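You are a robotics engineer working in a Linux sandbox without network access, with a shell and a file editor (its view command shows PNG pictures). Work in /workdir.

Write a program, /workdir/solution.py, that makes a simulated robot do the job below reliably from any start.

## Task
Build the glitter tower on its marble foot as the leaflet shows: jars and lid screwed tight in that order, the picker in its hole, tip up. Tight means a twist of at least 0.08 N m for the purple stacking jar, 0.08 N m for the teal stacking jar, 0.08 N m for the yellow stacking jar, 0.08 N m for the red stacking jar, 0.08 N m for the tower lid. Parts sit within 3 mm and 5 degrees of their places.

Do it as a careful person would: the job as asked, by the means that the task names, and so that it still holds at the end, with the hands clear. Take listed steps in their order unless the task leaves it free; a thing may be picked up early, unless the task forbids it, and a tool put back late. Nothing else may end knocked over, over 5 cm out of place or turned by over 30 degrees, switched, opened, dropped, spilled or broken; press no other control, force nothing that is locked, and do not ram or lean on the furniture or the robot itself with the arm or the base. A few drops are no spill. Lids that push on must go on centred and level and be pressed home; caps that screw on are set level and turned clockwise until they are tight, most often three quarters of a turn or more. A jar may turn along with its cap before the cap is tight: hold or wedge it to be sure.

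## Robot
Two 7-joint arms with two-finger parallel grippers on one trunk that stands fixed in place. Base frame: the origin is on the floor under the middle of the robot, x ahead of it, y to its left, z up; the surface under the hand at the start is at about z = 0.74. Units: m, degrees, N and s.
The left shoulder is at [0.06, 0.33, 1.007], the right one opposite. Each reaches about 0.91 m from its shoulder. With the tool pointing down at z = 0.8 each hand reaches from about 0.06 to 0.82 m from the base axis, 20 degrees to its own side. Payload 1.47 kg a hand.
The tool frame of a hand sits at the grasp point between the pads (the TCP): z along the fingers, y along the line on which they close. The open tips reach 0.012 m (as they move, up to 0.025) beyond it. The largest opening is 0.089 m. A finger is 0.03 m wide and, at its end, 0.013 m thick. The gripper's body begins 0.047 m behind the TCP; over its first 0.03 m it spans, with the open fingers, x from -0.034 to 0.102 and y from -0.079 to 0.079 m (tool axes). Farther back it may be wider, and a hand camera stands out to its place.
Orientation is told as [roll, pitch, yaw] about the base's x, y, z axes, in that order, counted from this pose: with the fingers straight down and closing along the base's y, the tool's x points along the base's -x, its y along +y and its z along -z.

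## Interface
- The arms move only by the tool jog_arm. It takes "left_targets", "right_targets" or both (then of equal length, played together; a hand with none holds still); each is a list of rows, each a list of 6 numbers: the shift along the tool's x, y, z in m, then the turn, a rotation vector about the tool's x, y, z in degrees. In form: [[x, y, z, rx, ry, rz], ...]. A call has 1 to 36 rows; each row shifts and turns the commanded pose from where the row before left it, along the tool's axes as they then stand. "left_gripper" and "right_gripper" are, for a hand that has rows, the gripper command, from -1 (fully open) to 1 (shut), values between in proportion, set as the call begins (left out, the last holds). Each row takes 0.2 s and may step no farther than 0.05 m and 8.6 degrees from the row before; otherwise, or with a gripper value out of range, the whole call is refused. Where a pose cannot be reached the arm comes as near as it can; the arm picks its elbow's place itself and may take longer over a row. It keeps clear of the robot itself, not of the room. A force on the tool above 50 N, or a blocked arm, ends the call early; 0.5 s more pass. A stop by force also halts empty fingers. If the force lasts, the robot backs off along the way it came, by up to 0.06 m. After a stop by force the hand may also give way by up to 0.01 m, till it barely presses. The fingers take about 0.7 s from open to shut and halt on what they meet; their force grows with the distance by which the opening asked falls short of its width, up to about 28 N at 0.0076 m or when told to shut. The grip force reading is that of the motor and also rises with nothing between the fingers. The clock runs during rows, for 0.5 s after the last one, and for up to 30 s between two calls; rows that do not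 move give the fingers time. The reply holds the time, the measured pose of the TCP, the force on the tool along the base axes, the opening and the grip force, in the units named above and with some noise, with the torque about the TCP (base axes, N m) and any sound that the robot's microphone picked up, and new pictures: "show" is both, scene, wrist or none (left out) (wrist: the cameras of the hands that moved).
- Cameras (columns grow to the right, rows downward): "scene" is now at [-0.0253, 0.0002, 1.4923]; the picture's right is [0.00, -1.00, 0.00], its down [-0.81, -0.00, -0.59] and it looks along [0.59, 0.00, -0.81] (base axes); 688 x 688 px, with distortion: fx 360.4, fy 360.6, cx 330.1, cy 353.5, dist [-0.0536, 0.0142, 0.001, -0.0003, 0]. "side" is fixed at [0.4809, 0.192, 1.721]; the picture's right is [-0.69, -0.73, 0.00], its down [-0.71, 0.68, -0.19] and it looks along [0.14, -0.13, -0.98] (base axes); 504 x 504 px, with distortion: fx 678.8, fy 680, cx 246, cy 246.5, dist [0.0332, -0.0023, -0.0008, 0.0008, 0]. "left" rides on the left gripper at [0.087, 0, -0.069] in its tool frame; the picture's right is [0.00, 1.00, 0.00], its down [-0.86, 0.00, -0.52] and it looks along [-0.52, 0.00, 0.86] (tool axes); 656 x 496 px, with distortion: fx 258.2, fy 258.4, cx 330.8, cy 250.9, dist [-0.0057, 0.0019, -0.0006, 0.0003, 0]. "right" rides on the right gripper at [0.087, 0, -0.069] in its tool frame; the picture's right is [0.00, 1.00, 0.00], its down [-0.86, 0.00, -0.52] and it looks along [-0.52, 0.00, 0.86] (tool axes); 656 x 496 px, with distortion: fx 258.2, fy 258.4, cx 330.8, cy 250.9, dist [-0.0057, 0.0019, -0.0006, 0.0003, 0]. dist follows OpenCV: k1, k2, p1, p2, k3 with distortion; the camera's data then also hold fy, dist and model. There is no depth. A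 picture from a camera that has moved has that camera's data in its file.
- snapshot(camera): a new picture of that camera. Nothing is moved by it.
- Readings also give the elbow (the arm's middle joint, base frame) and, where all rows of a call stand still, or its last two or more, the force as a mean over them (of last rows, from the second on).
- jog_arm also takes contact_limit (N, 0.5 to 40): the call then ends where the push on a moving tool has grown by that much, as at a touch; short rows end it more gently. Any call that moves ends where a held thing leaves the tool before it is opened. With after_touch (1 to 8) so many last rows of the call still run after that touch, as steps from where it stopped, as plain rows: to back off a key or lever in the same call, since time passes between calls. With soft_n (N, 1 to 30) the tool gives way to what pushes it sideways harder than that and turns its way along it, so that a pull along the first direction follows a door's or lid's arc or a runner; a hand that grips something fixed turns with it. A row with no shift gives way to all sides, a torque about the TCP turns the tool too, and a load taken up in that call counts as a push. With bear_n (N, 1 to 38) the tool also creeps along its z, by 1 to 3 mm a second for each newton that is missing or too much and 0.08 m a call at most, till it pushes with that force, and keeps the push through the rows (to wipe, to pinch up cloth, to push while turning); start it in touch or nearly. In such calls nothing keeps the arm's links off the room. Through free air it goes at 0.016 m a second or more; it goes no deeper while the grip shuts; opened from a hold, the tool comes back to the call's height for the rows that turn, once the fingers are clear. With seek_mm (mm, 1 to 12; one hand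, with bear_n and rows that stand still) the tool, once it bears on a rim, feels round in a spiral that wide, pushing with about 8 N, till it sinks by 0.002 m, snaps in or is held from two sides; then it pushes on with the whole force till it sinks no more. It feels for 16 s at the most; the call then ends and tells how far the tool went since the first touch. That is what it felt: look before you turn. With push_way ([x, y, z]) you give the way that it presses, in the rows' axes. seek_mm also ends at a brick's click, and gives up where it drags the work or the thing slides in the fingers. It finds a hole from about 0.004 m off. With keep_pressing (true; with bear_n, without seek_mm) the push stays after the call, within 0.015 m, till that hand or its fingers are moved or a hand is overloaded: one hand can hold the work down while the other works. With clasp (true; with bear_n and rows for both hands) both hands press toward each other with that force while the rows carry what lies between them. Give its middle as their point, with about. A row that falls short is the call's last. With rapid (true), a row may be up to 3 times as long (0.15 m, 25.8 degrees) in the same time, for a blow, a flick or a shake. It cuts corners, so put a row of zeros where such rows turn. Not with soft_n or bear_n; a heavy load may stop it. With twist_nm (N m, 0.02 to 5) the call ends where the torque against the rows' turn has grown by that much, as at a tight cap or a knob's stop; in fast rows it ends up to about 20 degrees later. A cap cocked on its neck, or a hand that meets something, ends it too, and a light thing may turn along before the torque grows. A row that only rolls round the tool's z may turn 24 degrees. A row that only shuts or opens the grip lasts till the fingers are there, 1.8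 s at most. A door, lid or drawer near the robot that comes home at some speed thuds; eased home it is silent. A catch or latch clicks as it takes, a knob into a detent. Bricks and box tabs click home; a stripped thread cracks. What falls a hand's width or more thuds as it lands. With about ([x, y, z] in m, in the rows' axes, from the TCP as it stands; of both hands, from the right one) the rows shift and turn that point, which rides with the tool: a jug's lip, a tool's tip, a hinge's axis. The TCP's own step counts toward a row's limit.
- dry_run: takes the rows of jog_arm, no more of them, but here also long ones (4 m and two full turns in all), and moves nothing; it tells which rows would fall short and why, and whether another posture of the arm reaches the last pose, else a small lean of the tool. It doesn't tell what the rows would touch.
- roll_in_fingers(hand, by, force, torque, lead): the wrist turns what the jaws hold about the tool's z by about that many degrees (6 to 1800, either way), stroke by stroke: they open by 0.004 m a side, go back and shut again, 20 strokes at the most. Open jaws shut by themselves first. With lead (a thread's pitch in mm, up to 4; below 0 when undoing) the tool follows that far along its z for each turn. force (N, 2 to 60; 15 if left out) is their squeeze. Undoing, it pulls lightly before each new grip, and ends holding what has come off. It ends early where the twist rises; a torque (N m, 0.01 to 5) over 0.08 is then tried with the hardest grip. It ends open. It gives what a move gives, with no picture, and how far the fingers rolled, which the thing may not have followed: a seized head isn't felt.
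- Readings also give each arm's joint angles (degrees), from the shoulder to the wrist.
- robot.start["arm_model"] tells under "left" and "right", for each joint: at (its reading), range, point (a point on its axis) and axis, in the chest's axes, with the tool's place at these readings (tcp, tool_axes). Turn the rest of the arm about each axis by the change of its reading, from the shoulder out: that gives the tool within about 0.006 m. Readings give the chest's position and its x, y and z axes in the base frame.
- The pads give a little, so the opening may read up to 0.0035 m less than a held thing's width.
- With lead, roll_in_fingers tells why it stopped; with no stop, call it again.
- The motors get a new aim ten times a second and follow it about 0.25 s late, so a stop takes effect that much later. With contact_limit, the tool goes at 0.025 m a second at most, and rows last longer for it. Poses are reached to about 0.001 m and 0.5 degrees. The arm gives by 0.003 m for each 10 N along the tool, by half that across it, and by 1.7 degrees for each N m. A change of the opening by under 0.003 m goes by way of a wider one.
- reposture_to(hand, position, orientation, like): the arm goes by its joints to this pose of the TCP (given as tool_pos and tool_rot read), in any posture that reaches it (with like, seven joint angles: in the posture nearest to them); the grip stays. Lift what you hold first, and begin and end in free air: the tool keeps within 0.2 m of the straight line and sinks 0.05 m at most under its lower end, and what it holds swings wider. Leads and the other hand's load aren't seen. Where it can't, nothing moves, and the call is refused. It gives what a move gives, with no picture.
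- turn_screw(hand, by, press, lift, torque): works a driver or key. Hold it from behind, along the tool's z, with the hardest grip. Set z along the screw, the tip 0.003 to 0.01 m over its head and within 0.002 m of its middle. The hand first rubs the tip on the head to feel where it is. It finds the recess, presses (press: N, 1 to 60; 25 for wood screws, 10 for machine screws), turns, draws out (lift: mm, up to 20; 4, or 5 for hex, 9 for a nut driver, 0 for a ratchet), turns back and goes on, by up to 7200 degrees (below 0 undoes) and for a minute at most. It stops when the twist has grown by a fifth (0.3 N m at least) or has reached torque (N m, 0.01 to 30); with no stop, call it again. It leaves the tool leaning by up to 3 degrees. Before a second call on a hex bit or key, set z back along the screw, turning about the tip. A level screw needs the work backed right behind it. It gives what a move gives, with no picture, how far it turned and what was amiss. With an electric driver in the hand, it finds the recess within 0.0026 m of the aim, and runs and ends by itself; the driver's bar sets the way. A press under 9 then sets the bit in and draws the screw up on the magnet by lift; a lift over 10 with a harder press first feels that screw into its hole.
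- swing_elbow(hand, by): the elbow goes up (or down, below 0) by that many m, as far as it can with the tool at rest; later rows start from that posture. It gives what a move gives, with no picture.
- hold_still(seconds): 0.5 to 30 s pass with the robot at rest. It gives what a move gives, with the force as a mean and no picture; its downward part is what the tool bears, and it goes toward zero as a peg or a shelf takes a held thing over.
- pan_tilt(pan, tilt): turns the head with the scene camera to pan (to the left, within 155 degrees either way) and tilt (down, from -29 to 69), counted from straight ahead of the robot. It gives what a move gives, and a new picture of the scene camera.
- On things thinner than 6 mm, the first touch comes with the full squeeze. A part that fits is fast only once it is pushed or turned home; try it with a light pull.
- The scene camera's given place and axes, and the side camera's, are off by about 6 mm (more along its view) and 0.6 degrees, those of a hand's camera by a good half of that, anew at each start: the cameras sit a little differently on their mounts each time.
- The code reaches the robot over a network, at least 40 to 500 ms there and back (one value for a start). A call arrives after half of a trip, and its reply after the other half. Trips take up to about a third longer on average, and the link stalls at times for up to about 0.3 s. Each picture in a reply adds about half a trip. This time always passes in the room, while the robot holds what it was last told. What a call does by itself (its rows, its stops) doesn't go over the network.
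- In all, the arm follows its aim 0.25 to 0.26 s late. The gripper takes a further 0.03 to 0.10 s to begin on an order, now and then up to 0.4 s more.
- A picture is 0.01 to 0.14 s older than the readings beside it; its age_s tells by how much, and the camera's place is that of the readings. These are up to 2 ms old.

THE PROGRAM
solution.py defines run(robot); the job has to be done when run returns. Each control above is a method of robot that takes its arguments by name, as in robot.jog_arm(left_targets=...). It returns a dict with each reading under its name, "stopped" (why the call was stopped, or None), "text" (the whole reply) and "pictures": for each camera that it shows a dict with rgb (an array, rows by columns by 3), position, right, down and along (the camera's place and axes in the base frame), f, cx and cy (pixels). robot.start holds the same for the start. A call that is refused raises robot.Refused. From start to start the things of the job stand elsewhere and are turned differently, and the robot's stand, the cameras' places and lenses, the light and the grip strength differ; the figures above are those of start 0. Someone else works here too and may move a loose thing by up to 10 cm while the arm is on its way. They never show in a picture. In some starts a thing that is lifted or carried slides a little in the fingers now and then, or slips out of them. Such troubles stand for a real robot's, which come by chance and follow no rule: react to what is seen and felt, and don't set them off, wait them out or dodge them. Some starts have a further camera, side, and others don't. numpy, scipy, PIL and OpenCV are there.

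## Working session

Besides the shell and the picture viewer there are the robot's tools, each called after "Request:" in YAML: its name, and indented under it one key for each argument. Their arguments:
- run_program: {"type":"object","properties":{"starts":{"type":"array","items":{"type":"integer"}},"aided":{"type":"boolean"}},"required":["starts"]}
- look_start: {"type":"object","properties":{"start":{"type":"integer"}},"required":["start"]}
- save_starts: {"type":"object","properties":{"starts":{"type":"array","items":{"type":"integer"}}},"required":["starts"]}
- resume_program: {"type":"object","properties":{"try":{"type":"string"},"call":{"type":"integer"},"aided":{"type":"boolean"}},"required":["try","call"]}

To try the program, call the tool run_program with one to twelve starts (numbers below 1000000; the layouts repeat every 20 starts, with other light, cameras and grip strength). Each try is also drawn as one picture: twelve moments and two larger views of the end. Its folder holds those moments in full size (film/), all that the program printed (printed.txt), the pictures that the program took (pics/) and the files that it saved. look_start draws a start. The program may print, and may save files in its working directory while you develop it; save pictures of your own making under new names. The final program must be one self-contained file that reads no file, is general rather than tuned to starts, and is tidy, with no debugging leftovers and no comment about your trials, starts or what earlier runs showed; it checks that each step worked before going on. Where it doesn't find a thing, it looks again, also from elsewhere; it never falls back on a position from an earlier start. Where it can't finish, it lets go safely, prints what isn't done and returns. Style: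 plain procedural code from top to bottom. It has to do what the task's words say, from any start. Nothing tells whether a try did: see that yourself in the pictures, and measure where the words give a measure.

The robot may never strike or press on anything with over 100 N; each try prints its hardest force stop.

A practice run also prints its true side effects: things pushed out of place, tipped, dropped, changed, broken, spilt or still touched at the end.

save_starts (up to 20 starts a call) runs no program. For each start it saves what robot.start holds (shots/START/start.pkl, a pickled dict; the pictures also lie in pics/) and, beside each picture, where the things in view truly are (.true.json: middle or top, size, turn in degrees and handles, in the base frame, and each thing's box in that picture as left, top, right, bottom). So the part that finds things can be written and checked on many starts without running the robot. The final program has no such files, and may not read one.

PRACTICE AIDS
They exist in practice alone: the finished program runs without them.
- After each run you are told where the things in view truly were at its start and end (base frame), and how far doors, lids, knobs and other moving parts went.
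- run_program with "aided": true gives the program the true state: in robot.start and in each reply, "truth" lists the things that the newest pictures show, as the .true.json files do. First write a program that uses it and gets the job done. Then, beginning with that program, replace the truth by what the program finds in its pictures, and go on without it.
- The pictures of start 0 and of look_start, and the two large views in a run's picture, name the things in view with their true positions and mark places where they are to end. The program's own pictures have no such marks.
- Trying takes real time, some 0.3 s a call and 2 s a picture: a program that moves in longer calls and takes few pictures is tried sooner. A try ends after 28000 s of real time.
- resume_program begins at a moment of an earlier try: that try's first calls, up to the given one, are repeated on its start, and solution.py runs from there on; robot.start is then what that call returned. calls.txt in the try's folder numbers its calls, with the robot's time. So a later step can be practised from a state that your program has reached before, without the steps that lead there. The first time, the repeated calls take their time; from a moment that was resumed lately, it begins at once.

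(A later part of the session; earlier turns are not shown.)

```bash
cd /workdir; cat > dev/mont.py <<'E'
import sys,cv2,numpy as np
def mont(ims,cols,size=None,labels=None):
    if size: ims=[cv2.resize(i,size,interpolation=cv2.INTER_AREA if size[0]<i.shape[1] else cv2.INTER_CUBIC) for i in ims]
    h=max(i.shape[0] for i in ims); w=max(i.shape[1] for i in ims)
    rows=(len(ims)+cols-1)//cols
    o=np.zeros((rows*h,cols*w,3),np.uint8)
    for k,i in enumerate(ims):
        r,c=divmod(k,cols); o[r*h:r*h+i.shape[0],c*w:c*w+i.shape[1]]=i
        if labels: cv2.putText(o,str(labels[k]),(c*w+3,r*h+14),0,0.5,(0,255,255),1)
    return o
if __name__=='__main__':
    out=sys.argv[1]; cols=int(sys.argv[2]); sc=float(sys.argv[3]); fs=sys.argv[4:]
    ims=[cv2.imread(f) for f in fs]
    ims=[cv2.resize(i,None,fx=sc,fy=sc,interpolation=cv2.INTER_AREA if sc<1 else cv2.INTER_CUBIC) for i in ims]
    cv2.imwrite(out,mont(ims,cols,labels=[f[-28:] for f in fs]))
E
python3 dev/mont.py v/a.png 4 0.62 shots/{1,2,3,4,5,6,7,8,9,10,11,12}/pics/000_scene.png
```

```text
(no output)
```

View /workdir/v/a.png

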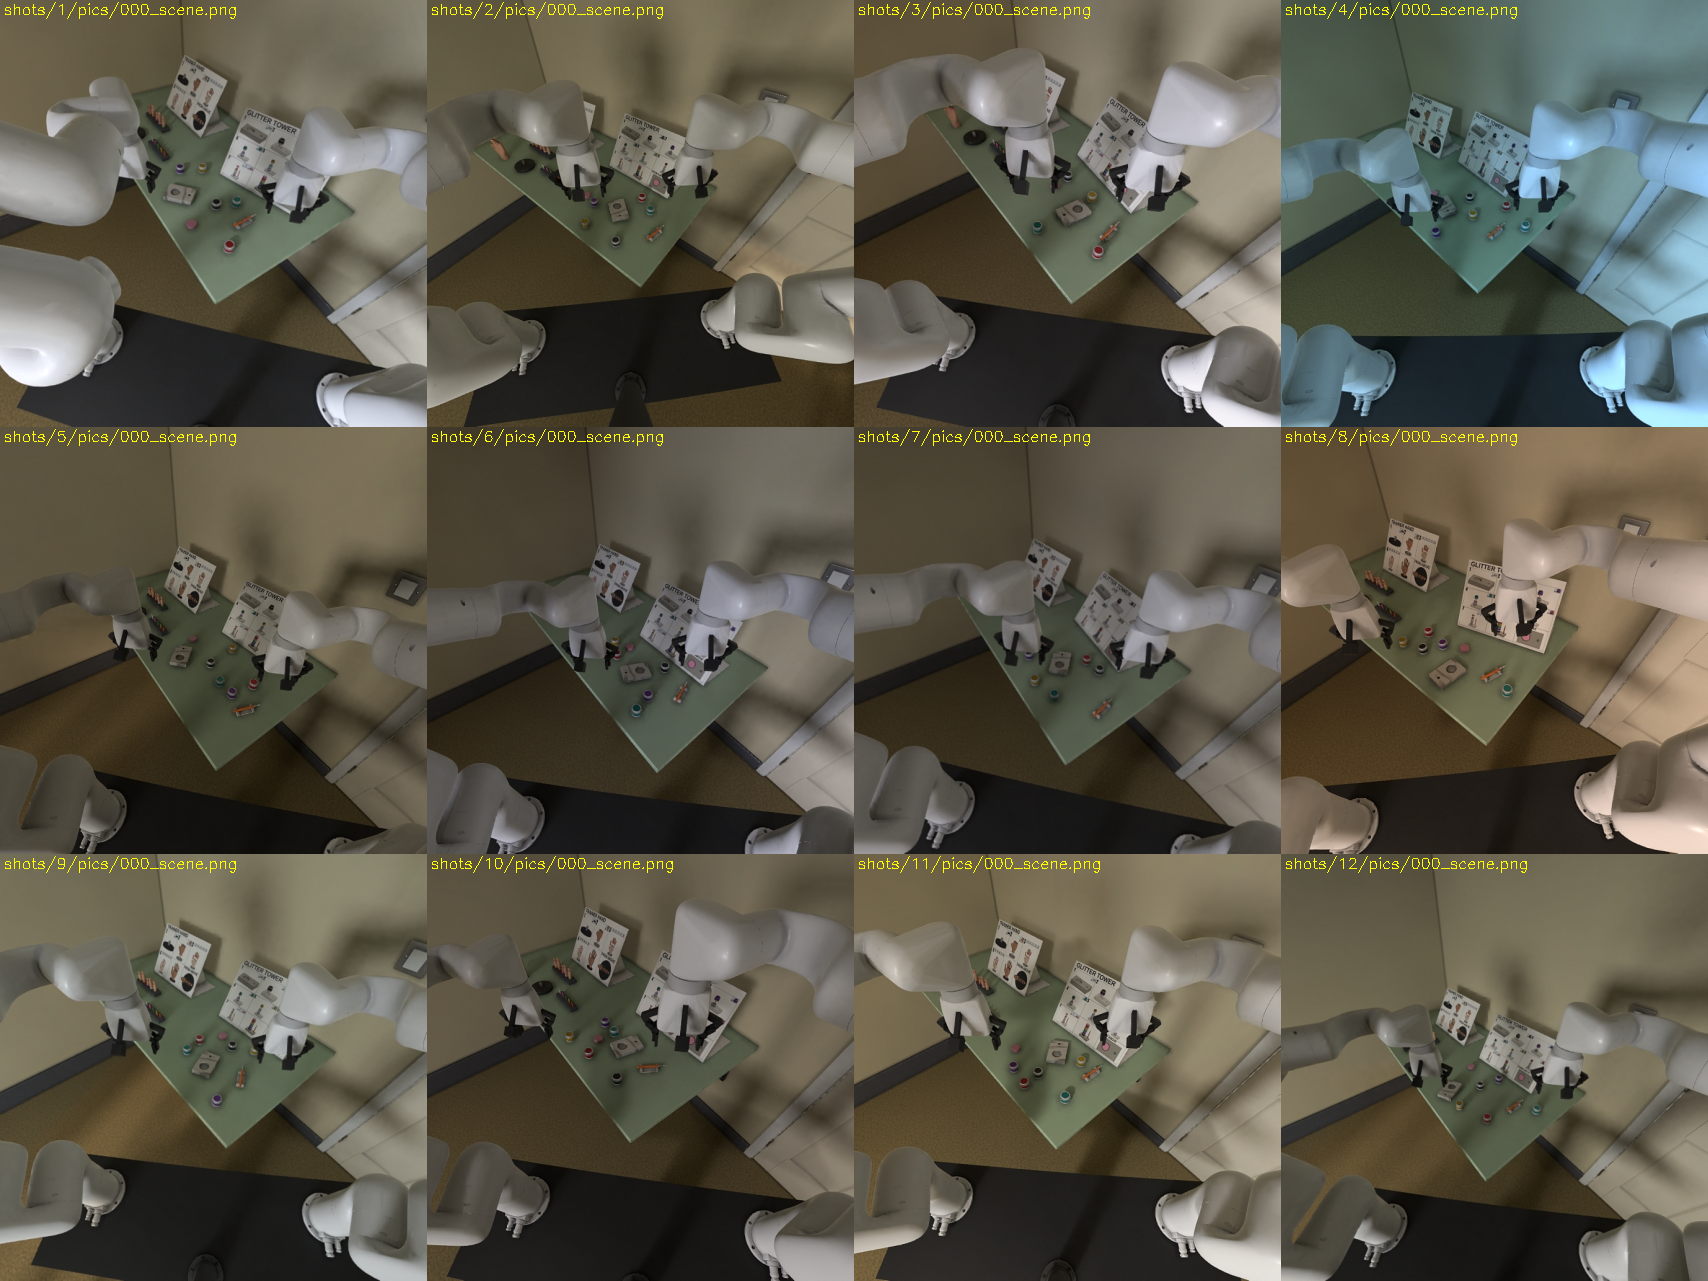

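```bash
cd /workdir; python3 dev/mont.py v/a.png 4 0.85 shots/{1,2,3,4,5,6,7,8,9,10,11,12}/pics/000_side.png
```

```text
(no output)
```

View /workdir/v/a.png

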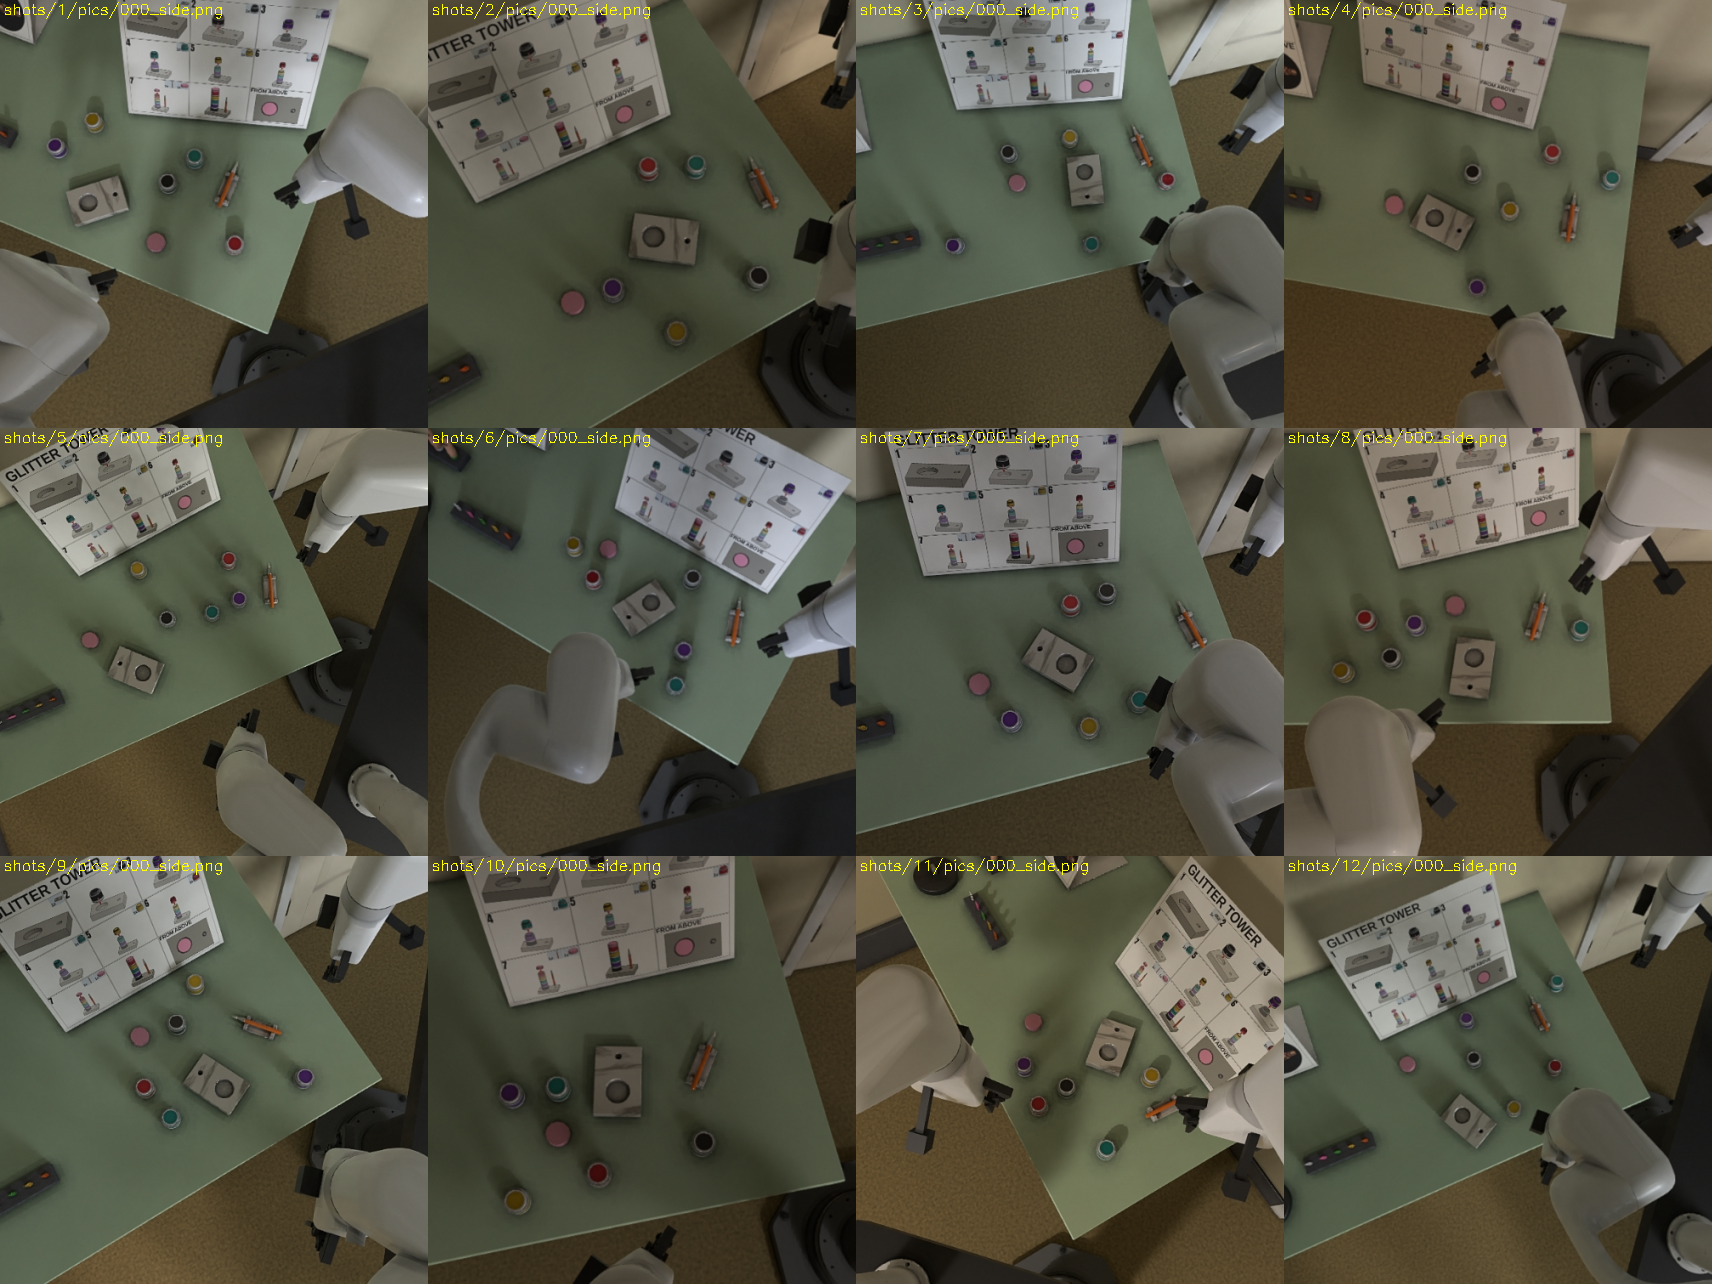

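```bash
cd /workdir; cat > dev/lib0.py <<'E'
import numpy as np, cv2, pickle
from scipy.spatial.transform import Rotation as Rot
R0=np.diag([-1.,1.,-1.])
S={}
def upd(r):
    S.update(r); return r
def pose(h):
    return np.array(S[h+'_tool_pos'],float), Rot.from_euler('xyz',S[h+'_tool_rot'],degrees=True).as_matrix()@R0
def ori(yaw,pitch=0,roll=0):
    return Rot.from_euler('xyz',[roll,pitch,yaw],degrees=True).as_matrix()@R0
def rows_to(p0,Ra,p1,Rb,step=0.045,ang=8.0,n=None):
    rv=Rot.from_matrix(Ra.T@Rb).as_rotvec()
    n=n or max(1,int(np.ceil(np.linalg.norm(p1-p0)/step)),int(np.ceil(np.degrees(np.linalg.norm(rv))/ang)))
    rows=[];R=Ra;d=Rot.from_rotvec(rv/n).as_matrix()
    for i in range(n):
        rows.append([float(v) for v in np.r_[R.T@(p1-p0)/n,np.degrees(rv/n)]]);R=R@d
    return rows
def brief(h):
    return f"t={S['time_s']} {h} p={S[h+'_tool_pos']} r={S[h+'_tool_rot']} F={S[h+'_contact_force']} T={S[h+'_torque']} w={S[h+'_grip_width']} g={S[h+'_gripper_force']} q={S[h+'_joint angles']} stop={S['stopped']}"
def go(robot,h,p,R=None,grip=None,step=0.045,**kw):
    p0,Ra=pose(h)
    rows=rows_to(p0,Ra,np.array(p,float),Ra if R is None else R,step)
    if grip is not None: kw[h+'_gripper']=grip
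    while rows:
        r=upd(robot.jog_arm(**{h+'_targets':rows[:36]},**kw)); rows=rows[36:]
    print(brief(h)); return r
def cam_look(robot,h,target,dist,yaw,pitch=0):
    R=ori(yaw,pitch)
    along=R@np.array([-0.517,0,0.856]); c=np.array(target)-along*dist
    return go(robot,h,c-R@np.array([0.087,0,-0.069]),R,show='wrist')
E
cat dev/lib0.py > solution.py; cat >> solution.py <<'E'
def run(robot):
    upd(robot.start)
    print([m for m in dir(robot) if not m.startswith('_')])
    go(robot,'right',[0.35,-0.35,1.05])
    r=cam_look(robot,'left',[0.79,-0.11,0.87],0.30,-42,-25)
    print(r['text']); print(r.keys())
    cam_look(robot,'left',[0.76,-0.05,0.82],0.2,-42,-15)
    cam_look(robot,'left',[0.80,-0.07,0.92],0.2,-42,-25)
    cam_look(robot,'left',[0.72,-0.2,0.88],0.2,-42,-25)
    go(robot,'left',[0.55,0.05,0.95],ori(0))
    cam_look(robot,'left',[0.586,0.036,0.762],0.16,0)
    cam_look(robot,'left',[0.574,0.21,0.762],0.15,0)
    cam_look(robot,'left',[0.672,0.194,0.762],0.2,0,-30)
    cam_look(robot,'left',[0.825,0.184,0.75],0.14,0,-10)
    go(robot,'left',[0.5,0.3,1.0],ori(0))
    cam_look(robot,'right',[0.56,-0.111,0.758],0.16,0)
    cam_look(robot,'right',[0.56,-0.111,0.758],0.16,30,-15)
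    go(robot,'right',[0.4,-0.2,1.0],ori(0))
    print(robot.snapshot(camera='scene').keys())
E
```

```text
(no output)
```

Request:
run_program:
  starts: [0]

```text
start 0: the program ran to its end; ended at 30 s after 15 calls; force stops 0; side effects: none; picture: runs/002_start0/film.png
truly, at the start (base frame, m): marble foot middle [0.586, 0.036, 0.751], turned 107.0 degrees; black stacking jar middle [0.666, -0.049, 0.756], turned 24.0 degrees; gem picker middle [0.56, -0.111, 0.758], turned -147.0 degrees; purple stacking jar middle [0.574, 0.21, 0.756], turned -135.0 degrees; teal stacking jar middle [0.463, -0.042, 0.756], turned -117.0 degrees; yellow stacking jar middle [0.672, 0.194, 0.756], turned -79.0 degrees; red stacking jar middle [0.409, 0.018, 0.756], turned -154.0 degrees; tower lid middle [0.825, 0.184, 0.747], turned 106.0 degrees; picker rest middle [0.555, -0.103, 0.749], turned -147.0 degrees; light switch rocker middle [0.66, -0.519, 1.193], turned to 7.0 degrees (shut -7.0, open 7.0)
truly, at the end (base frame, m): marble foot middle [0.586, 0.036, 0.751], turned 107.0 degrees; black stacking jar middle [0.666, -0.049, 0.756], turned 24.0 degrees; gem picker middle [0.56, -0.111, 0.758], turned -147.0 degrees; purple stacking jar middle [0.574, 0.21, 0.756], turned -135.0 degrees; teal stacking jar middle [0.463, -0.042, 0.756], turned -117.0 degrees; yellow stacking jar middle [0.672, 0.194, 0.756], turned -79.0 degrees; red stacking jar middle [0.409, 0.018, 0.756], turned -154.0 degrees; tower lid middle [0.825, 0.184, 0.747], turned 106.0 degrees; picker rest middle [0.555, -0.103, 0.749], turned -147.0 degrees; tiger nail tip middle [0.84, 0.376, 0.771], turned -135.0 degrees; leopard nail tip middle [0.864, 0.401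, 0.771], turned -135.0 degrees
truly, parts that move: light switch rocker turns from -7 (shut) to 7 (open) degrees: 7 at the start, 7 to 7 on the way, 7 at the end
left_grip_width', 'left_gripper_force', 'left_joint angles', 'left_elbow', 'right_tool_pos', 'right_tool_rot', 'right_contact_force', 'right_torque', 'right_grip_width', 'right_gripper_force', 'right_joint angles', 'right_elbow', "left joints allow a turn about the tool's z of", 'chest position', 'chest axes', 'head pan, tilt', 'pictures'])
t=6.4 left p=[0.7275, -0.0262, 0.917] r=[0.0, -15.3, -42.2] F=[-0.2, -1.6, 1.6] T=[0.12, -0.03, 0.06] w=0.0889 g=0.1 q=[2.6, 79.8, 95.7, 43.7, -88.2, 86.0, -175.2] stop=None
t=8.0 left p=[0.7342, -0.0231, 0.9293] r=[0.0, -16.6, -41.7] F=[0.0, -1.0, -0.4] T=[-0.02, 0.02, 0.03] w=0.0889 g=0.0 q=[2.8, 78.9, 95.6, 42.4, -87.8, 85.4, -175.7] stop=None
t=10.1 left p=[0.6776, -0.1619, 0.9647] r=[0.0, -24.9, -41.9] F=[-0.2, -0.2, 1.1] T=[-0.01, 0.01, 0.04] w=0.0889 g=0.1 q=[14.5, 76.8, 93.8, 42.2, -90.5, 78.3, -164.2] stop=None
t=12.9 left p=[0.5491, 0.0494, 0.9505] r=[-0.1, -0.1, -0.4] F=[-0.3, -0.3, -0.6] T=[-0.02, -0.03, -0.02] w=0.0889 g=0.1 q=[-25.0, 73.7, 103.2, 90.1, -73.3, 102.5, -111.5] stop=None
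t=14.2 left p=[0.59, 0.0357, 0.8318] r=[-0.1, -0.1, 0.1] F=[0.3, 0.6, -0.4] T=[0.03, 0.0, -0.02] w=0.0889 g=0.1 q=[-21.2, 82.3, 92.8, 86.8, -82.5, 93.1, -113.9] stop=None
t=15.7 left p=[0.5834, 0.2127, 0.8191] r=[0.2, 0.0, 0.2] F=[0.6, -1.0, -0.8] T=[-0.02, 0.04, 0.02] w=0.0889 g=0.2 q=[-49.6, 84.3, 94.5, 105.7, -83.3, 93.0, -123.3] stop=None
t=17.1 left p=[0.6073, 0.1928, 0.843] r=[0.2, -29.7, 0.0] F=[0.0, -0.2, 1.0] T=[-0.01, -0.01, -0.03] w=0.0889 g=0.0 q=[-58.1, 83.7, 93.1, 125.0, -111.0, 78.0, -109.7] stop=None
t=20.1 left p=[0.8157, 0.1847, 0.807] r=[-0.2, -11.6, -0.1] F=[-0.4, 0.4, -0.4] T=[0.0, 0.06, -0.02] w=0.0889 g=0.1 q=[-1.7, 87.6, 90.2, 25.7, -93.7, 81.6, -155.8] stop=None
t=22.8 left p=[0.5009, 0.3018, 1.0] r=[-0.2, -0.4, -0.2] F=[0.3, 0.1, 0.3] T=[0.04, 0.01, 0.02] w=0.0889 g=0.1 q=[-66.5, 78.0, 119.2, 112.4, -66.5, 110.8, -126.6] stop=None
t=25.2 right p=[0.5641, -0.111, 0.8274] r=[-0.3, 0.1, -0.1] F=[0.4, -1.1, 1.4] T=[0.04, 0.05, -0.03] w=0.0888 g=0.1 q=[57.4, 30.7, -38.2, 107.1, 23.8, 50.7, -172.3] stop=None
t=26.8 right p=[0.5472, -0.1166, 0.8232] r=[0.2, -15.2, 30.1] F=[0.1, -0.4, -0.7] T=[0.02, -0.02, 0.0] w=0.0888 g=0.1 q=[-5.3, 18.2, 27.8, 127.9, -15.5, 21.5, -176.2] stop=None
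t=29.5 right p=[0.4007, -0.201, 1.0012] r=[-0.1, -0.3, 0.0] F=[1.0, 0.2, 0.3] T=[-0.03, 0.0, -0.03] w=0.0888 g=0.1 q=[-103.9, 33.3, 134.5, 131.8, -24.3, 74.1, -137.3] stop=None
dict_keys(['stopped', 'text', 'taken', 'pictures'])
```

```bash
cd /workdir; ls runs/002_start0 runs/002_start0/pics; head -c 3500 runs/002_start0/printed.txt; cat runs/002_start0/calls.txt | cut -c1-200
```

```text
runs/002_start0:
calls.txt
film
film.png
pics
printed.txt
solution.py

runs/002_start0/pics:
000_left.json
000_left.png
000_right.json
000_right.png
000_scene.json
000_scene.png
000_side.json
000_side.png
002_left.json
002_left.png
003_left.json
003_left.png
005_left.json
005_left.png
006_left.json
006_left.png
009_left.json
009_left.png
010_left.json
010_left.png
011_left.json
011_left.png
012_left.json
012_left.png
015_right.json
015_right.png
017_right.json
017_right.png
019_scene.json
019_scene.png
['Refused', 'start']
t=1.6 right p=[0.3501, -0.3507, 1.0496] r=[0.2, -0.1, 0.0] F=[0.7, -0.4, 0.5] T=[0.01, -0.02, 0.01] w=0.0888 g=0.1 q=[49.6, -49.8, -35.3, 134.4, -26.1, 89.4, -154.8] stop=None
t=4.8 left p=[0.6836, -0.0135, 1.0098] r=[-0.1, -24.9, -41.9] F=[-0.4, 0.1, 0.5] T=[0.0, 0.01, -0.03] w=0.0889 g=0.1 q=[-9.9, 42.8, 56.8, 76.0, -37.2, 54.6, -175.5] stop=None
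time_s: 4.8
left_tool_pos: [0.6836, -0.0135, 1.0098]
left_tool_rot: [-0.1, -24.9, -41.9]
left_contact_force: [-0.4, 0.1, 0.5]
left_torque: [0.0, 0.01, -0.03]
left_grip_width: 0.0889
left_gripper_force: 0.1
left_joint angles: [-9.9, 42.8, 56.8, 76.0, -37.2, 54.6, -175.5]
left_elbow: [0.2839, 0.325, 1.2031]
right_tool_pos: [0.3506, -0.3504, 1.0499]
right_tool_rot: [0.0, 0.0, 0.0]
right_contact_force: [-1.2, -0.5, 0.0]
right_torque: [0.0, -0.01, -0.03]
right_grip_width: 0.0888
right_gripper_force: 0.0
right_joint angles: [49.7, -49.5, -35.3, 134.2, -26.0, 89.5, -154.7]
right_elbow: [-0.0421, -0.4973, 1.2329]
left joints allow a turn about the tool's z of: [0.0, -360.0]
chest position: [-0.0001, -0.0, 1.007]
chest axes: [[1.0, 0.0, 0.0], [0.0, 1.0, 0.0], [0.0, 0.0, 1.0]]
head pan, tilt: [0.2, 53.9]
dict_keys(['stopped', 'text', 'time_s', 'left_tool_pos', 'left_tool_rot', 'left_contact_force', 'left_torque', 'left_grip_width', 'left_gripper_force', 'left_joint angles', 'left_elbow', 'right_tool_pos', 'right_tool_rot', 'right_contact_force', 'right_torque', 'right_grip_width', 'right_gripper_force', 'right_joint angles', 'right_elbow', "left joints allow a turn about the tool's z of", 'chest position', 'chest axes', 'head pan, tilt', 'pictures'])
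t=6.4 left p=[0.7275, -0.0262, 0.917] r=[0.0, -15.3, -42.2] F=[-0.2, -1.6, 1.6] T=[0.12, -0.03, 0.06] w=0.0889 g=0.1 q=[2.6, 79.8, 95.7, 43.7, -88.2, 86.0, -175.2] stop=None
t=8.0 left p=[0.7342, -0.0231, 0.9293] r=[0.0, -16.6, -41.7] F=[0.0, -1.0, -0.4] T=[-0.02, 0.02, 0.03] w=0.0889 g=0.0 q=[2.8, 78.9, 95.6, 42.4, -87.8, 85.4, -175.7] stop=None
t=10.1 left p=[0.6776, -0.1619, 0.9647] r=[0.0, -24.9, -41.9] F=[-0.2, -0.2, 1.1] T=[-0.01, 0.01, 0.04] w=0.0889 g=0.1 q=[14.5, 76.8, 93.8, 42.2, -90.5, 78.3, -164.2] stop=None
t=12.9 left p=[0.5491, 0.0494, 0.9505] r=[-0.1, -0.1, -0.4] F=[-0.3, -0.3, -0.6] T=[-0.02, -0.03, -0.02] w=0.0889 g=0.1 q=[-25.0, 73.7, 103.2, 90.1, -73.3, 102.5, -111.5] stop=None
t=14.2 left p=[0.59, 0.0357, 0.8318] r=[-0.1, -0.1, 0.1] F=[0.3, 0.6, -0.4] T=[0.03, 0.0, -0.02] w=0.0889 g=0.1 q=[-21.2, 82.3, 92.8, 86.8, -82.5, 93.1, -113.9] stop=None
t=15.7 left p=[0.5834, 0.2127, 0.8191] r=[0.2, 0.0, 0.2] F=[0.6, -1.0, -0.8] T=[-0.02, 0.04, 0.02] w=0.0889 g=0.2 q=[-49.6, 84.3, 94.5, 105.7, -83.3, 93.0, -123.3] stop=None
t=17.1 left p=[0.6073, 0.1928, 0.843] r=[0.2, -29.7, 0.0] F=[0.0, -0.2, 1.0] T=[-0.01, -0.01, -0.03] w=0.0889 g=0.0 q=[-58.1, 83.7, 93.1, 125.0, -111.0, 78.0, -109.7] stop=None
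t=20.1 left p=[0.8157, 0.1847, 0.807] r=[-0.2, -11.6, -0.1] F=[-0.4, 0.4, -0.4] T=[0.0, 0.06, -0.02] w=0.0889 g=0.1 q=[-1.7, 87.6, 90.2, 25.7, -93.7, 81.6, -155.8] stop=None
t=22.8 left p=[0.5009, 0.3018, 1.0] r=[-0.2, -0.4, -0.2] F=[0.3, 0.1, 0.3] T=[0.04, 0.01, 0.02] w=0.0889 g=0.1 q=[-66.5, 78.0, 119.2, 112.4, -66.5, 110.8, -126.6] stop=None
t=25.2 right p=[0.5641, -0.111, 0.8274] r=[-0.3, 0.1, -0.1] F=[0.4, -1.1, 1.4] T=[0.04, 0.05, -0.03] w=0.0888 g=0.1 q=[57.4, 30.7, -38.2, 107.1, 23.8, 50.7, -172.3] stop=None
t=26.8 right p=[0.5472, -0.1166, 0.8232] r=[0.2, -15.2, 30.1] F=[0.1, -0.4, -0.7] T=[0.02, -0.02, 0.0] w=0.0888 g=0.1 1.6 s jog_arm
2 4.8 s jog_arm
3 6.4 s jog_arm
4 8.0 s jog_arm
5 10.1 s jog_arm
6 12.9 s jog_arm
7 14.2 s jog_arm
8 15.7 s jog_arm
9 17.1 s jog_arm
10 20.1 s jog_arm
11 22.8 s jog_arm
12 25.2 s jog_arm
13 26.8 s jog_arm
14 29.5 s jog_arm
15 29.5 s snapshot
```

```bash
cd /workdir; python3 -c "
import cv2,sys
sys.path.insert(0,'dev')
from mont import mont
d='runs/002_start0/pics/'
ims=[cv2.rotate(cv2.imread(d+f),cv2.ROTATE_180) for f in ['002_left.png','003_left.png','005_left.png','006_left.png']]
cv2.imwrite('v/a.png',mont(ims,2,(984,744)))
ims=[cv2.rotate(cv2.imread(d+f),cv2.ROTATE_180) for f in ['009_left.png','010_left.png','011_left.png','012_left.png','015_right.png','017_right.png']]
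cv2.imwrite('v/b.png',mont([i[98:398,128:528] for i in ims],2,(800,600)))
"
```

```text
(no output)
```

View /workdir/v/a.png

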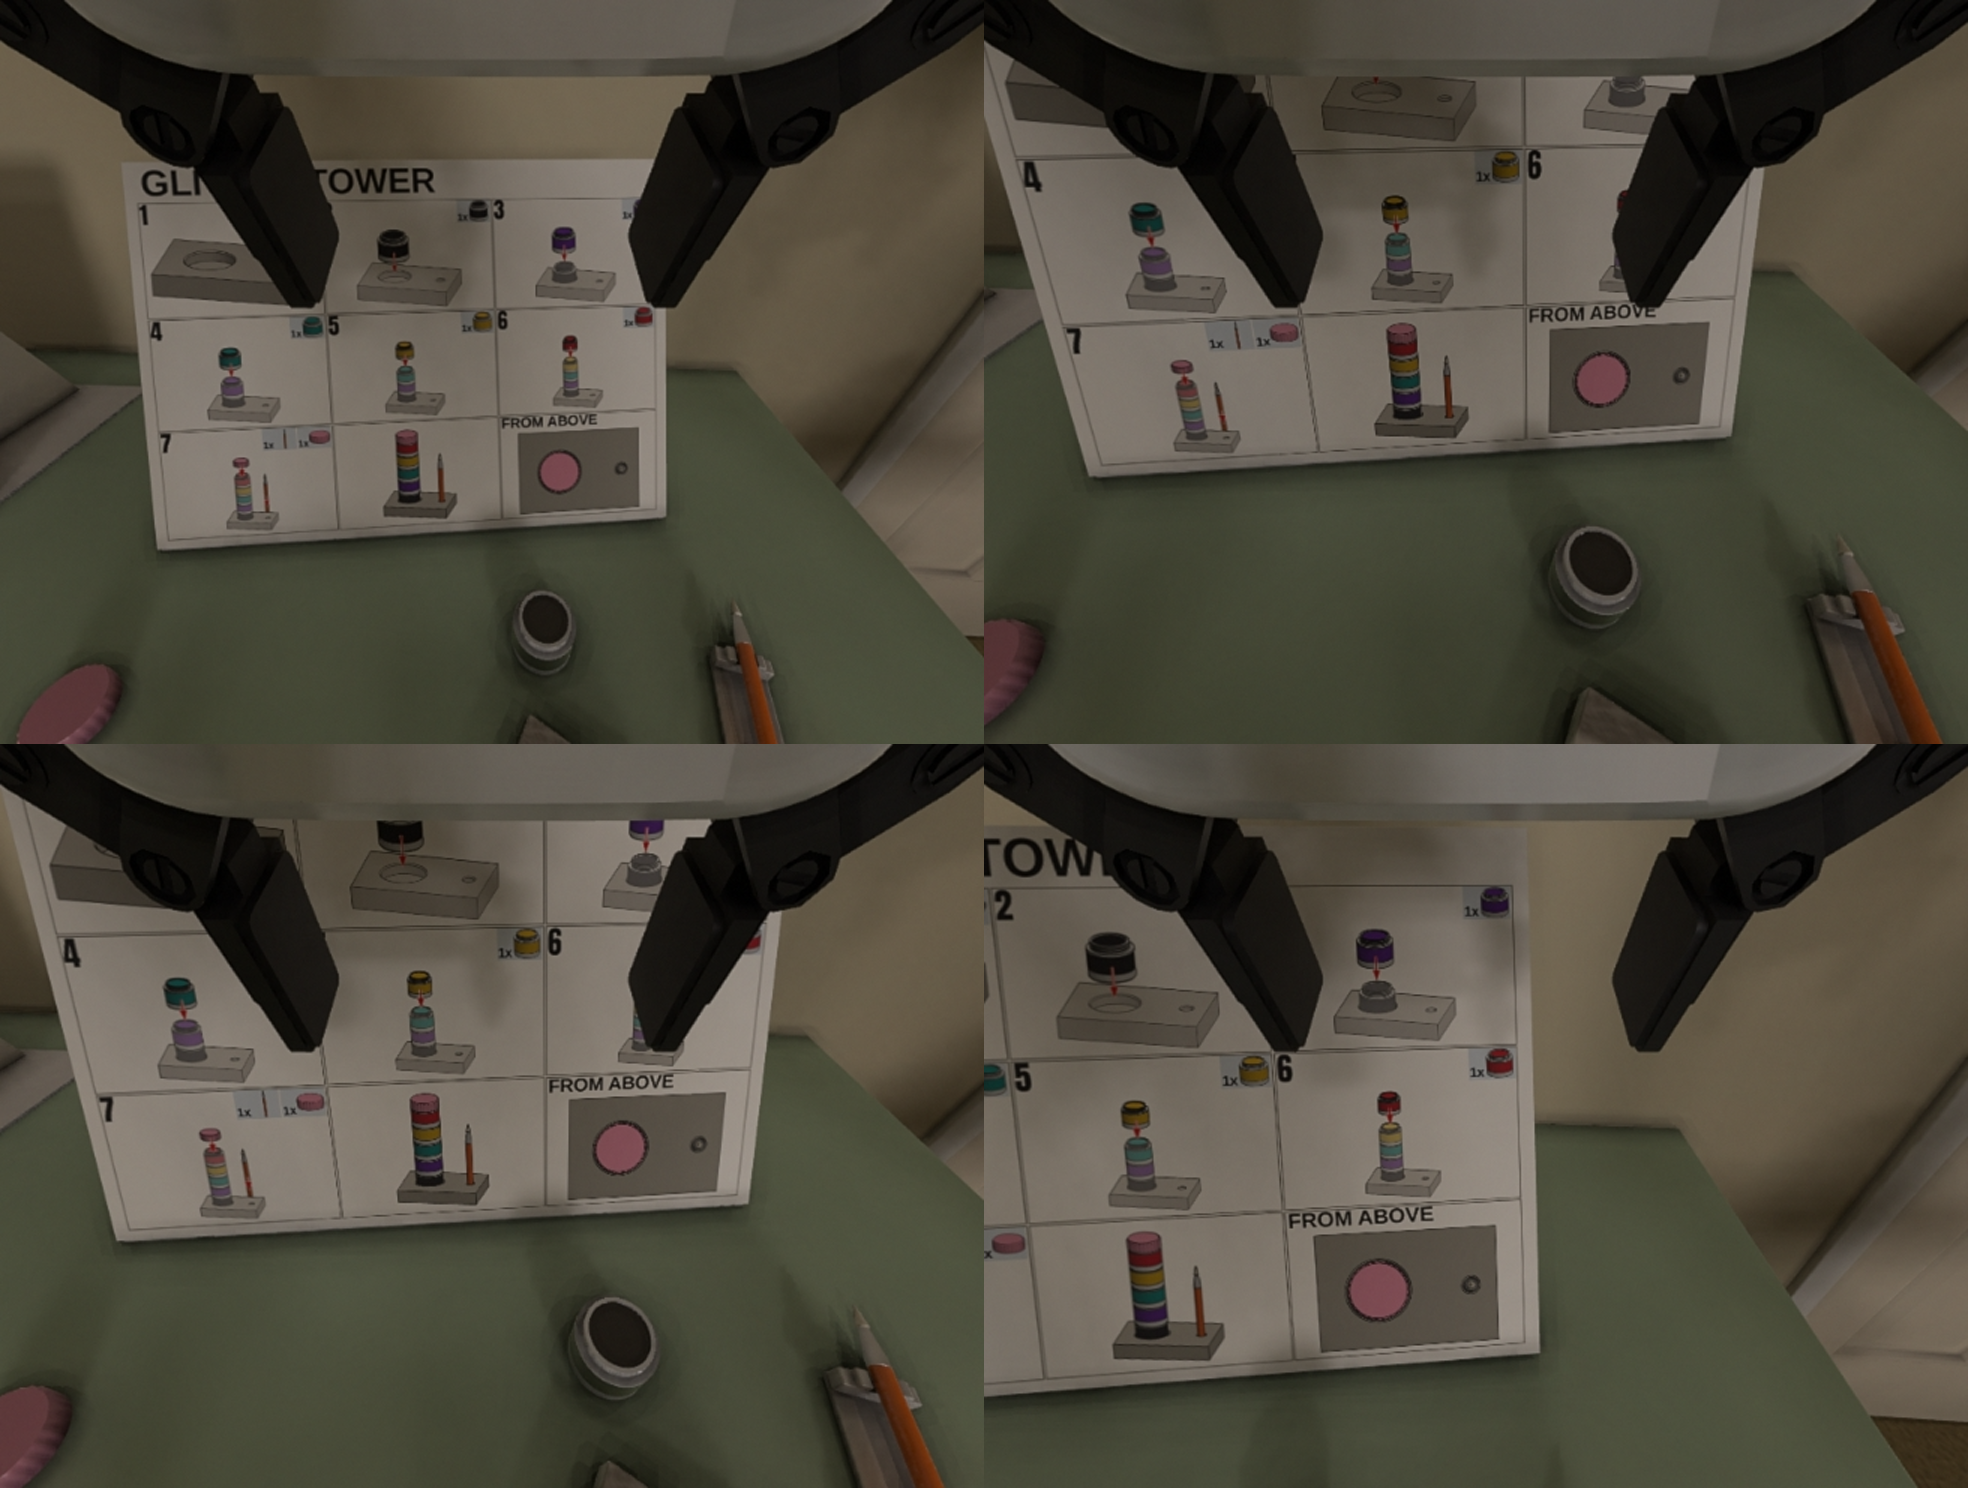

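View /workdir/v/b.png

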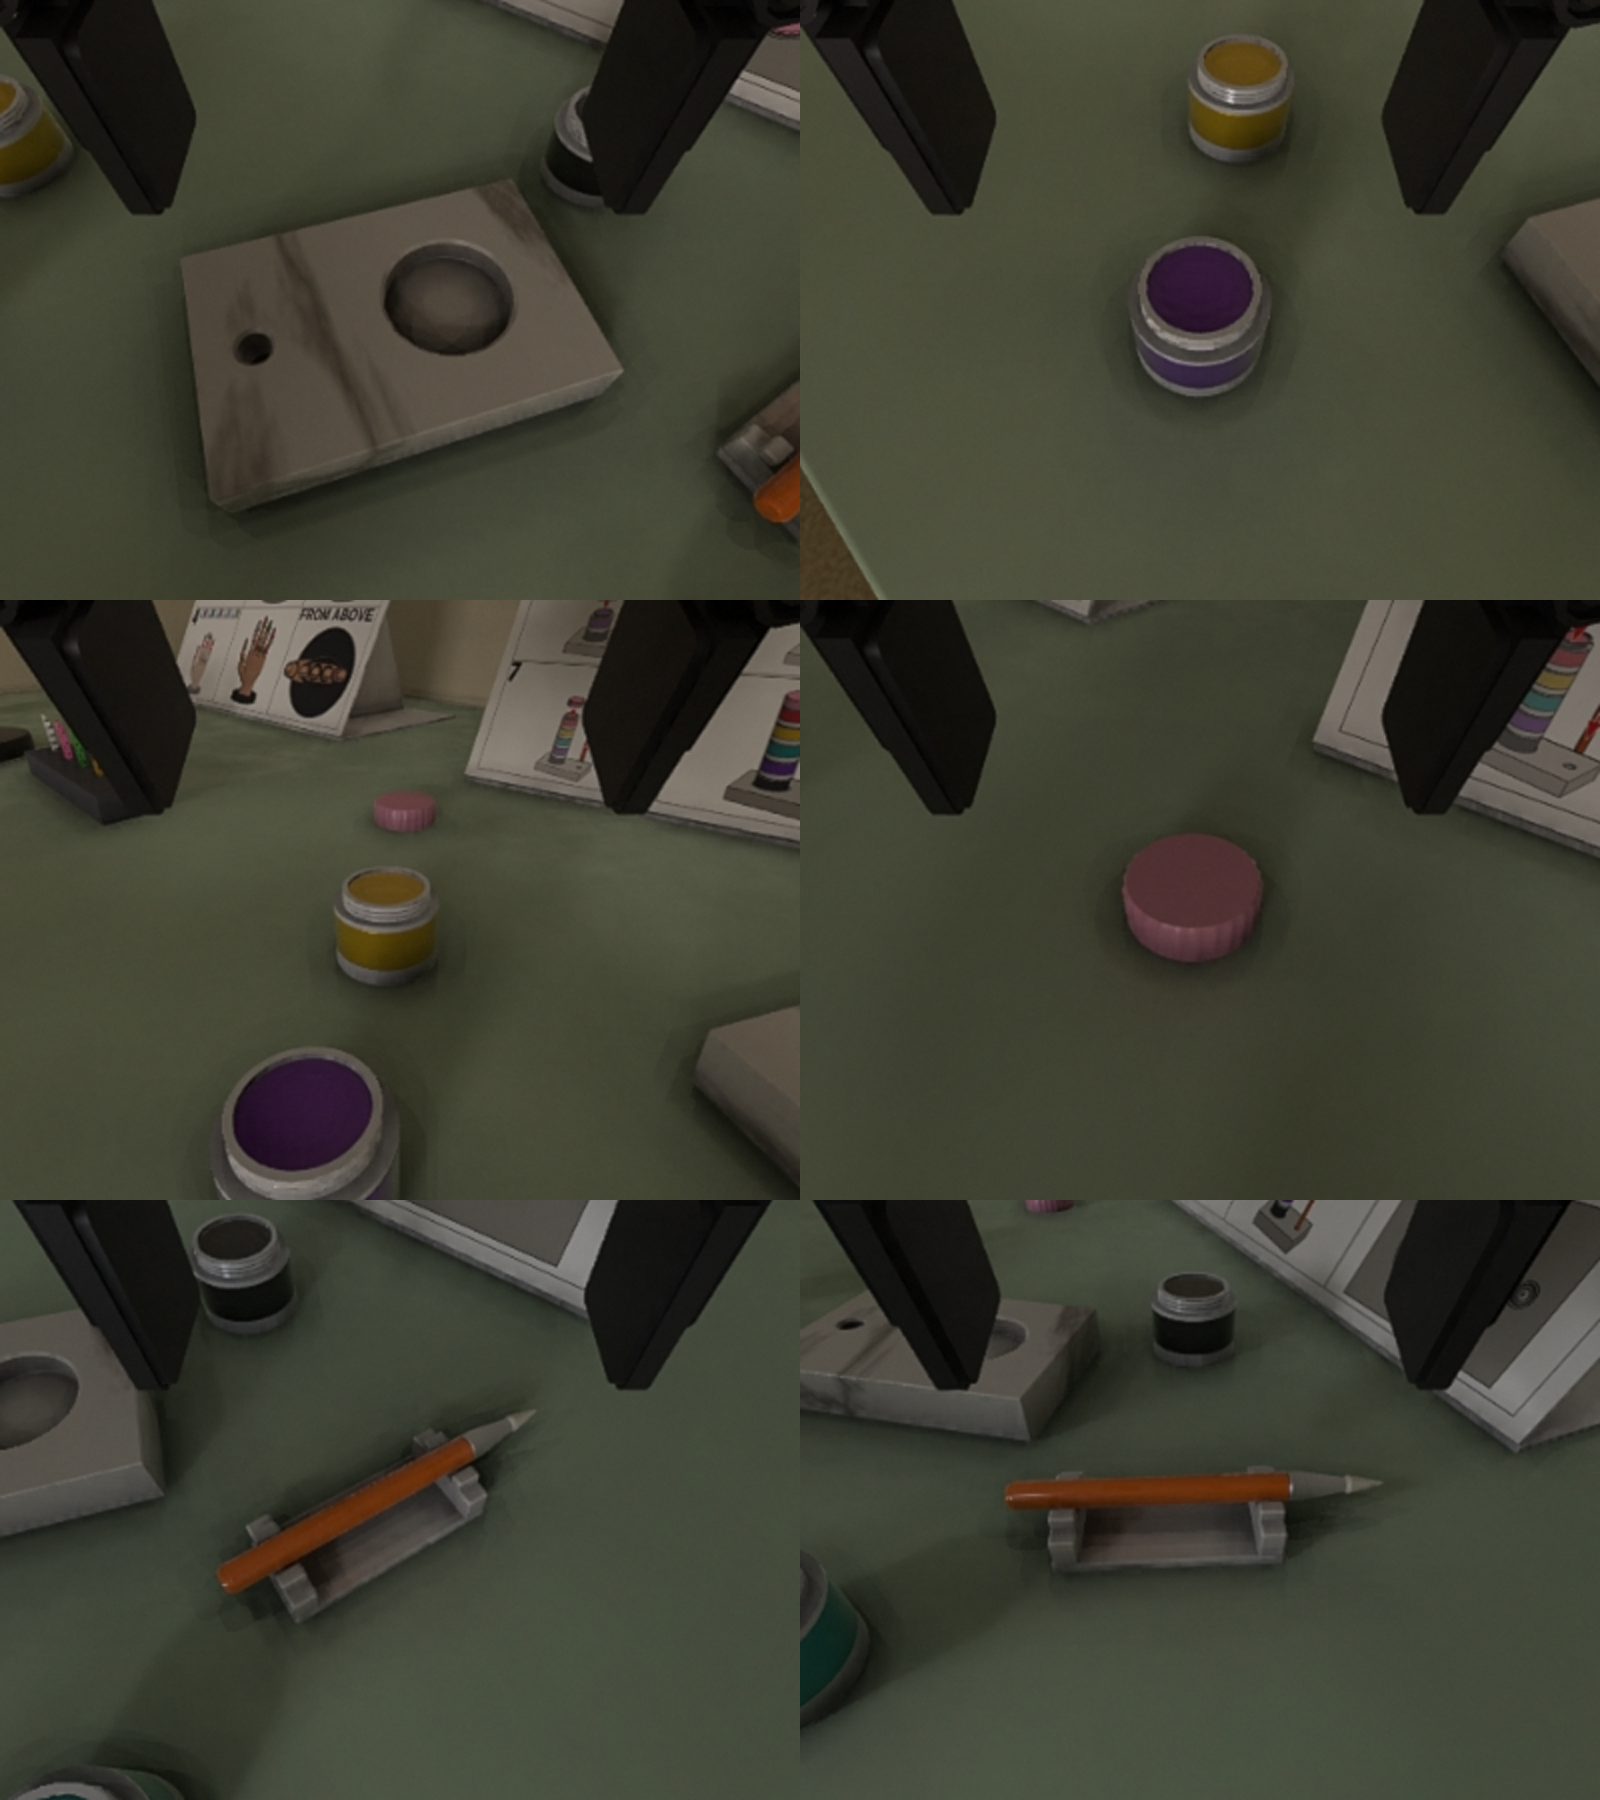

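```bash
cd /workdir; cat > dev/geo.py <<'E'
import json,cv2,numpy as np
def load(f):
    c=json.load(open(f.replace('.png','.json'))); c['rgb']=cv2.imread(f)[:,:,::-1].copy()
    for k in ('position','right','down','along','dist'): c[k]=np.array(c.get(k,[0]*5),float)
    return c
def proj(c,P):
    P=np.asarray(P,float); d=P-c['position']
    z=d@c['along']; x=d@c['right']/z; y=d@c['down']/z
    k1,k2,p1,p2,k3=c['dist']; r2=x*x+y*y; g=1+k1*r2+k2*r2*r2+k3*r2**3
    return np.stack([c['f']*(x*g+2*p1*x*y+p2*(r2+2*x*x))+c['cx'],c.get('fy',c['f'])*(y*g+p1*(r2+2*y*y)+2*p2*x*y)+c['cy']],-1)
def plane(c,o,ex,ey,w,h,res):
    u=(np.arange(int(w/res))*res-w/2); v=(np.arange(int(h/res))*res-h/2)
    P=np.array(o)+u[None,:,None]*np.array(ex)+v[:,None,None]*np.array(ey)
    m=proj(c,P).astype(np.float32)
    return cv2.remap(c['rgb'],m[...,0],m[...,1],cv2.INTER_CUBIC)
def grid(im,res,step=0.01):
    im=np.clip(im.astype(float)*1.7,0,255).astype(np.uint8).copy();h,w=im.shape[:2];n=step/res
    for k in range(-20,21):
        x=int(round(w/2+k*n));y=int(round(h/2+k*n))
        for kk in range(-20,21):
            cv2.circle(im,(x,int(round(h/2+kk*n))),1,(255,255,0) if k and kk else (255,0,0),-1)
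    return im
E
python3 -c "
import sys; sys.path.insert(0,'dev')
from geo import *
from mont import mont
d='runs/002_start0/pics/'
c=load(d+'009_left.png'); a=np.radians(107); ex=[np.cos(a),np.sin(a),0]; ey=[np.sin(a),-np.cos(a),0]
A=grid(plane(c,[0.586,0.036,0.762],ex,ey,0.15,0.11,0.0002),0.0002)
c=load(d+'017_right.png'); a=np.radians(-147+90); ex=[np.cos(a),np.sin(a),0]; ey=[np.sin(a),-np.cos(a),0]
B=grid(plane(c,[0.56,-0.111,0.7585],ex,ey,0.15,0.11,0.0002),0.0002)
c=load(d+'010_left.png')
C=grid(plane(c,[0.574,0.21,0.772],[0,-1,0],[-1,0,0],0.075,0.055,0.0001),0.0001,0.005)
c=load(d+'011_left.png')
D=grid(plane(c,[0.672-0.02,0.194,0.756],[0,-1,0],[0,0,-1],0.075,0.055,0.0001),0.0001,0.005)
cv2.imwrite('v/a.png',mont([A,B,C,D],2)[:,:,::-1])
"
```

```text
(no output)
```

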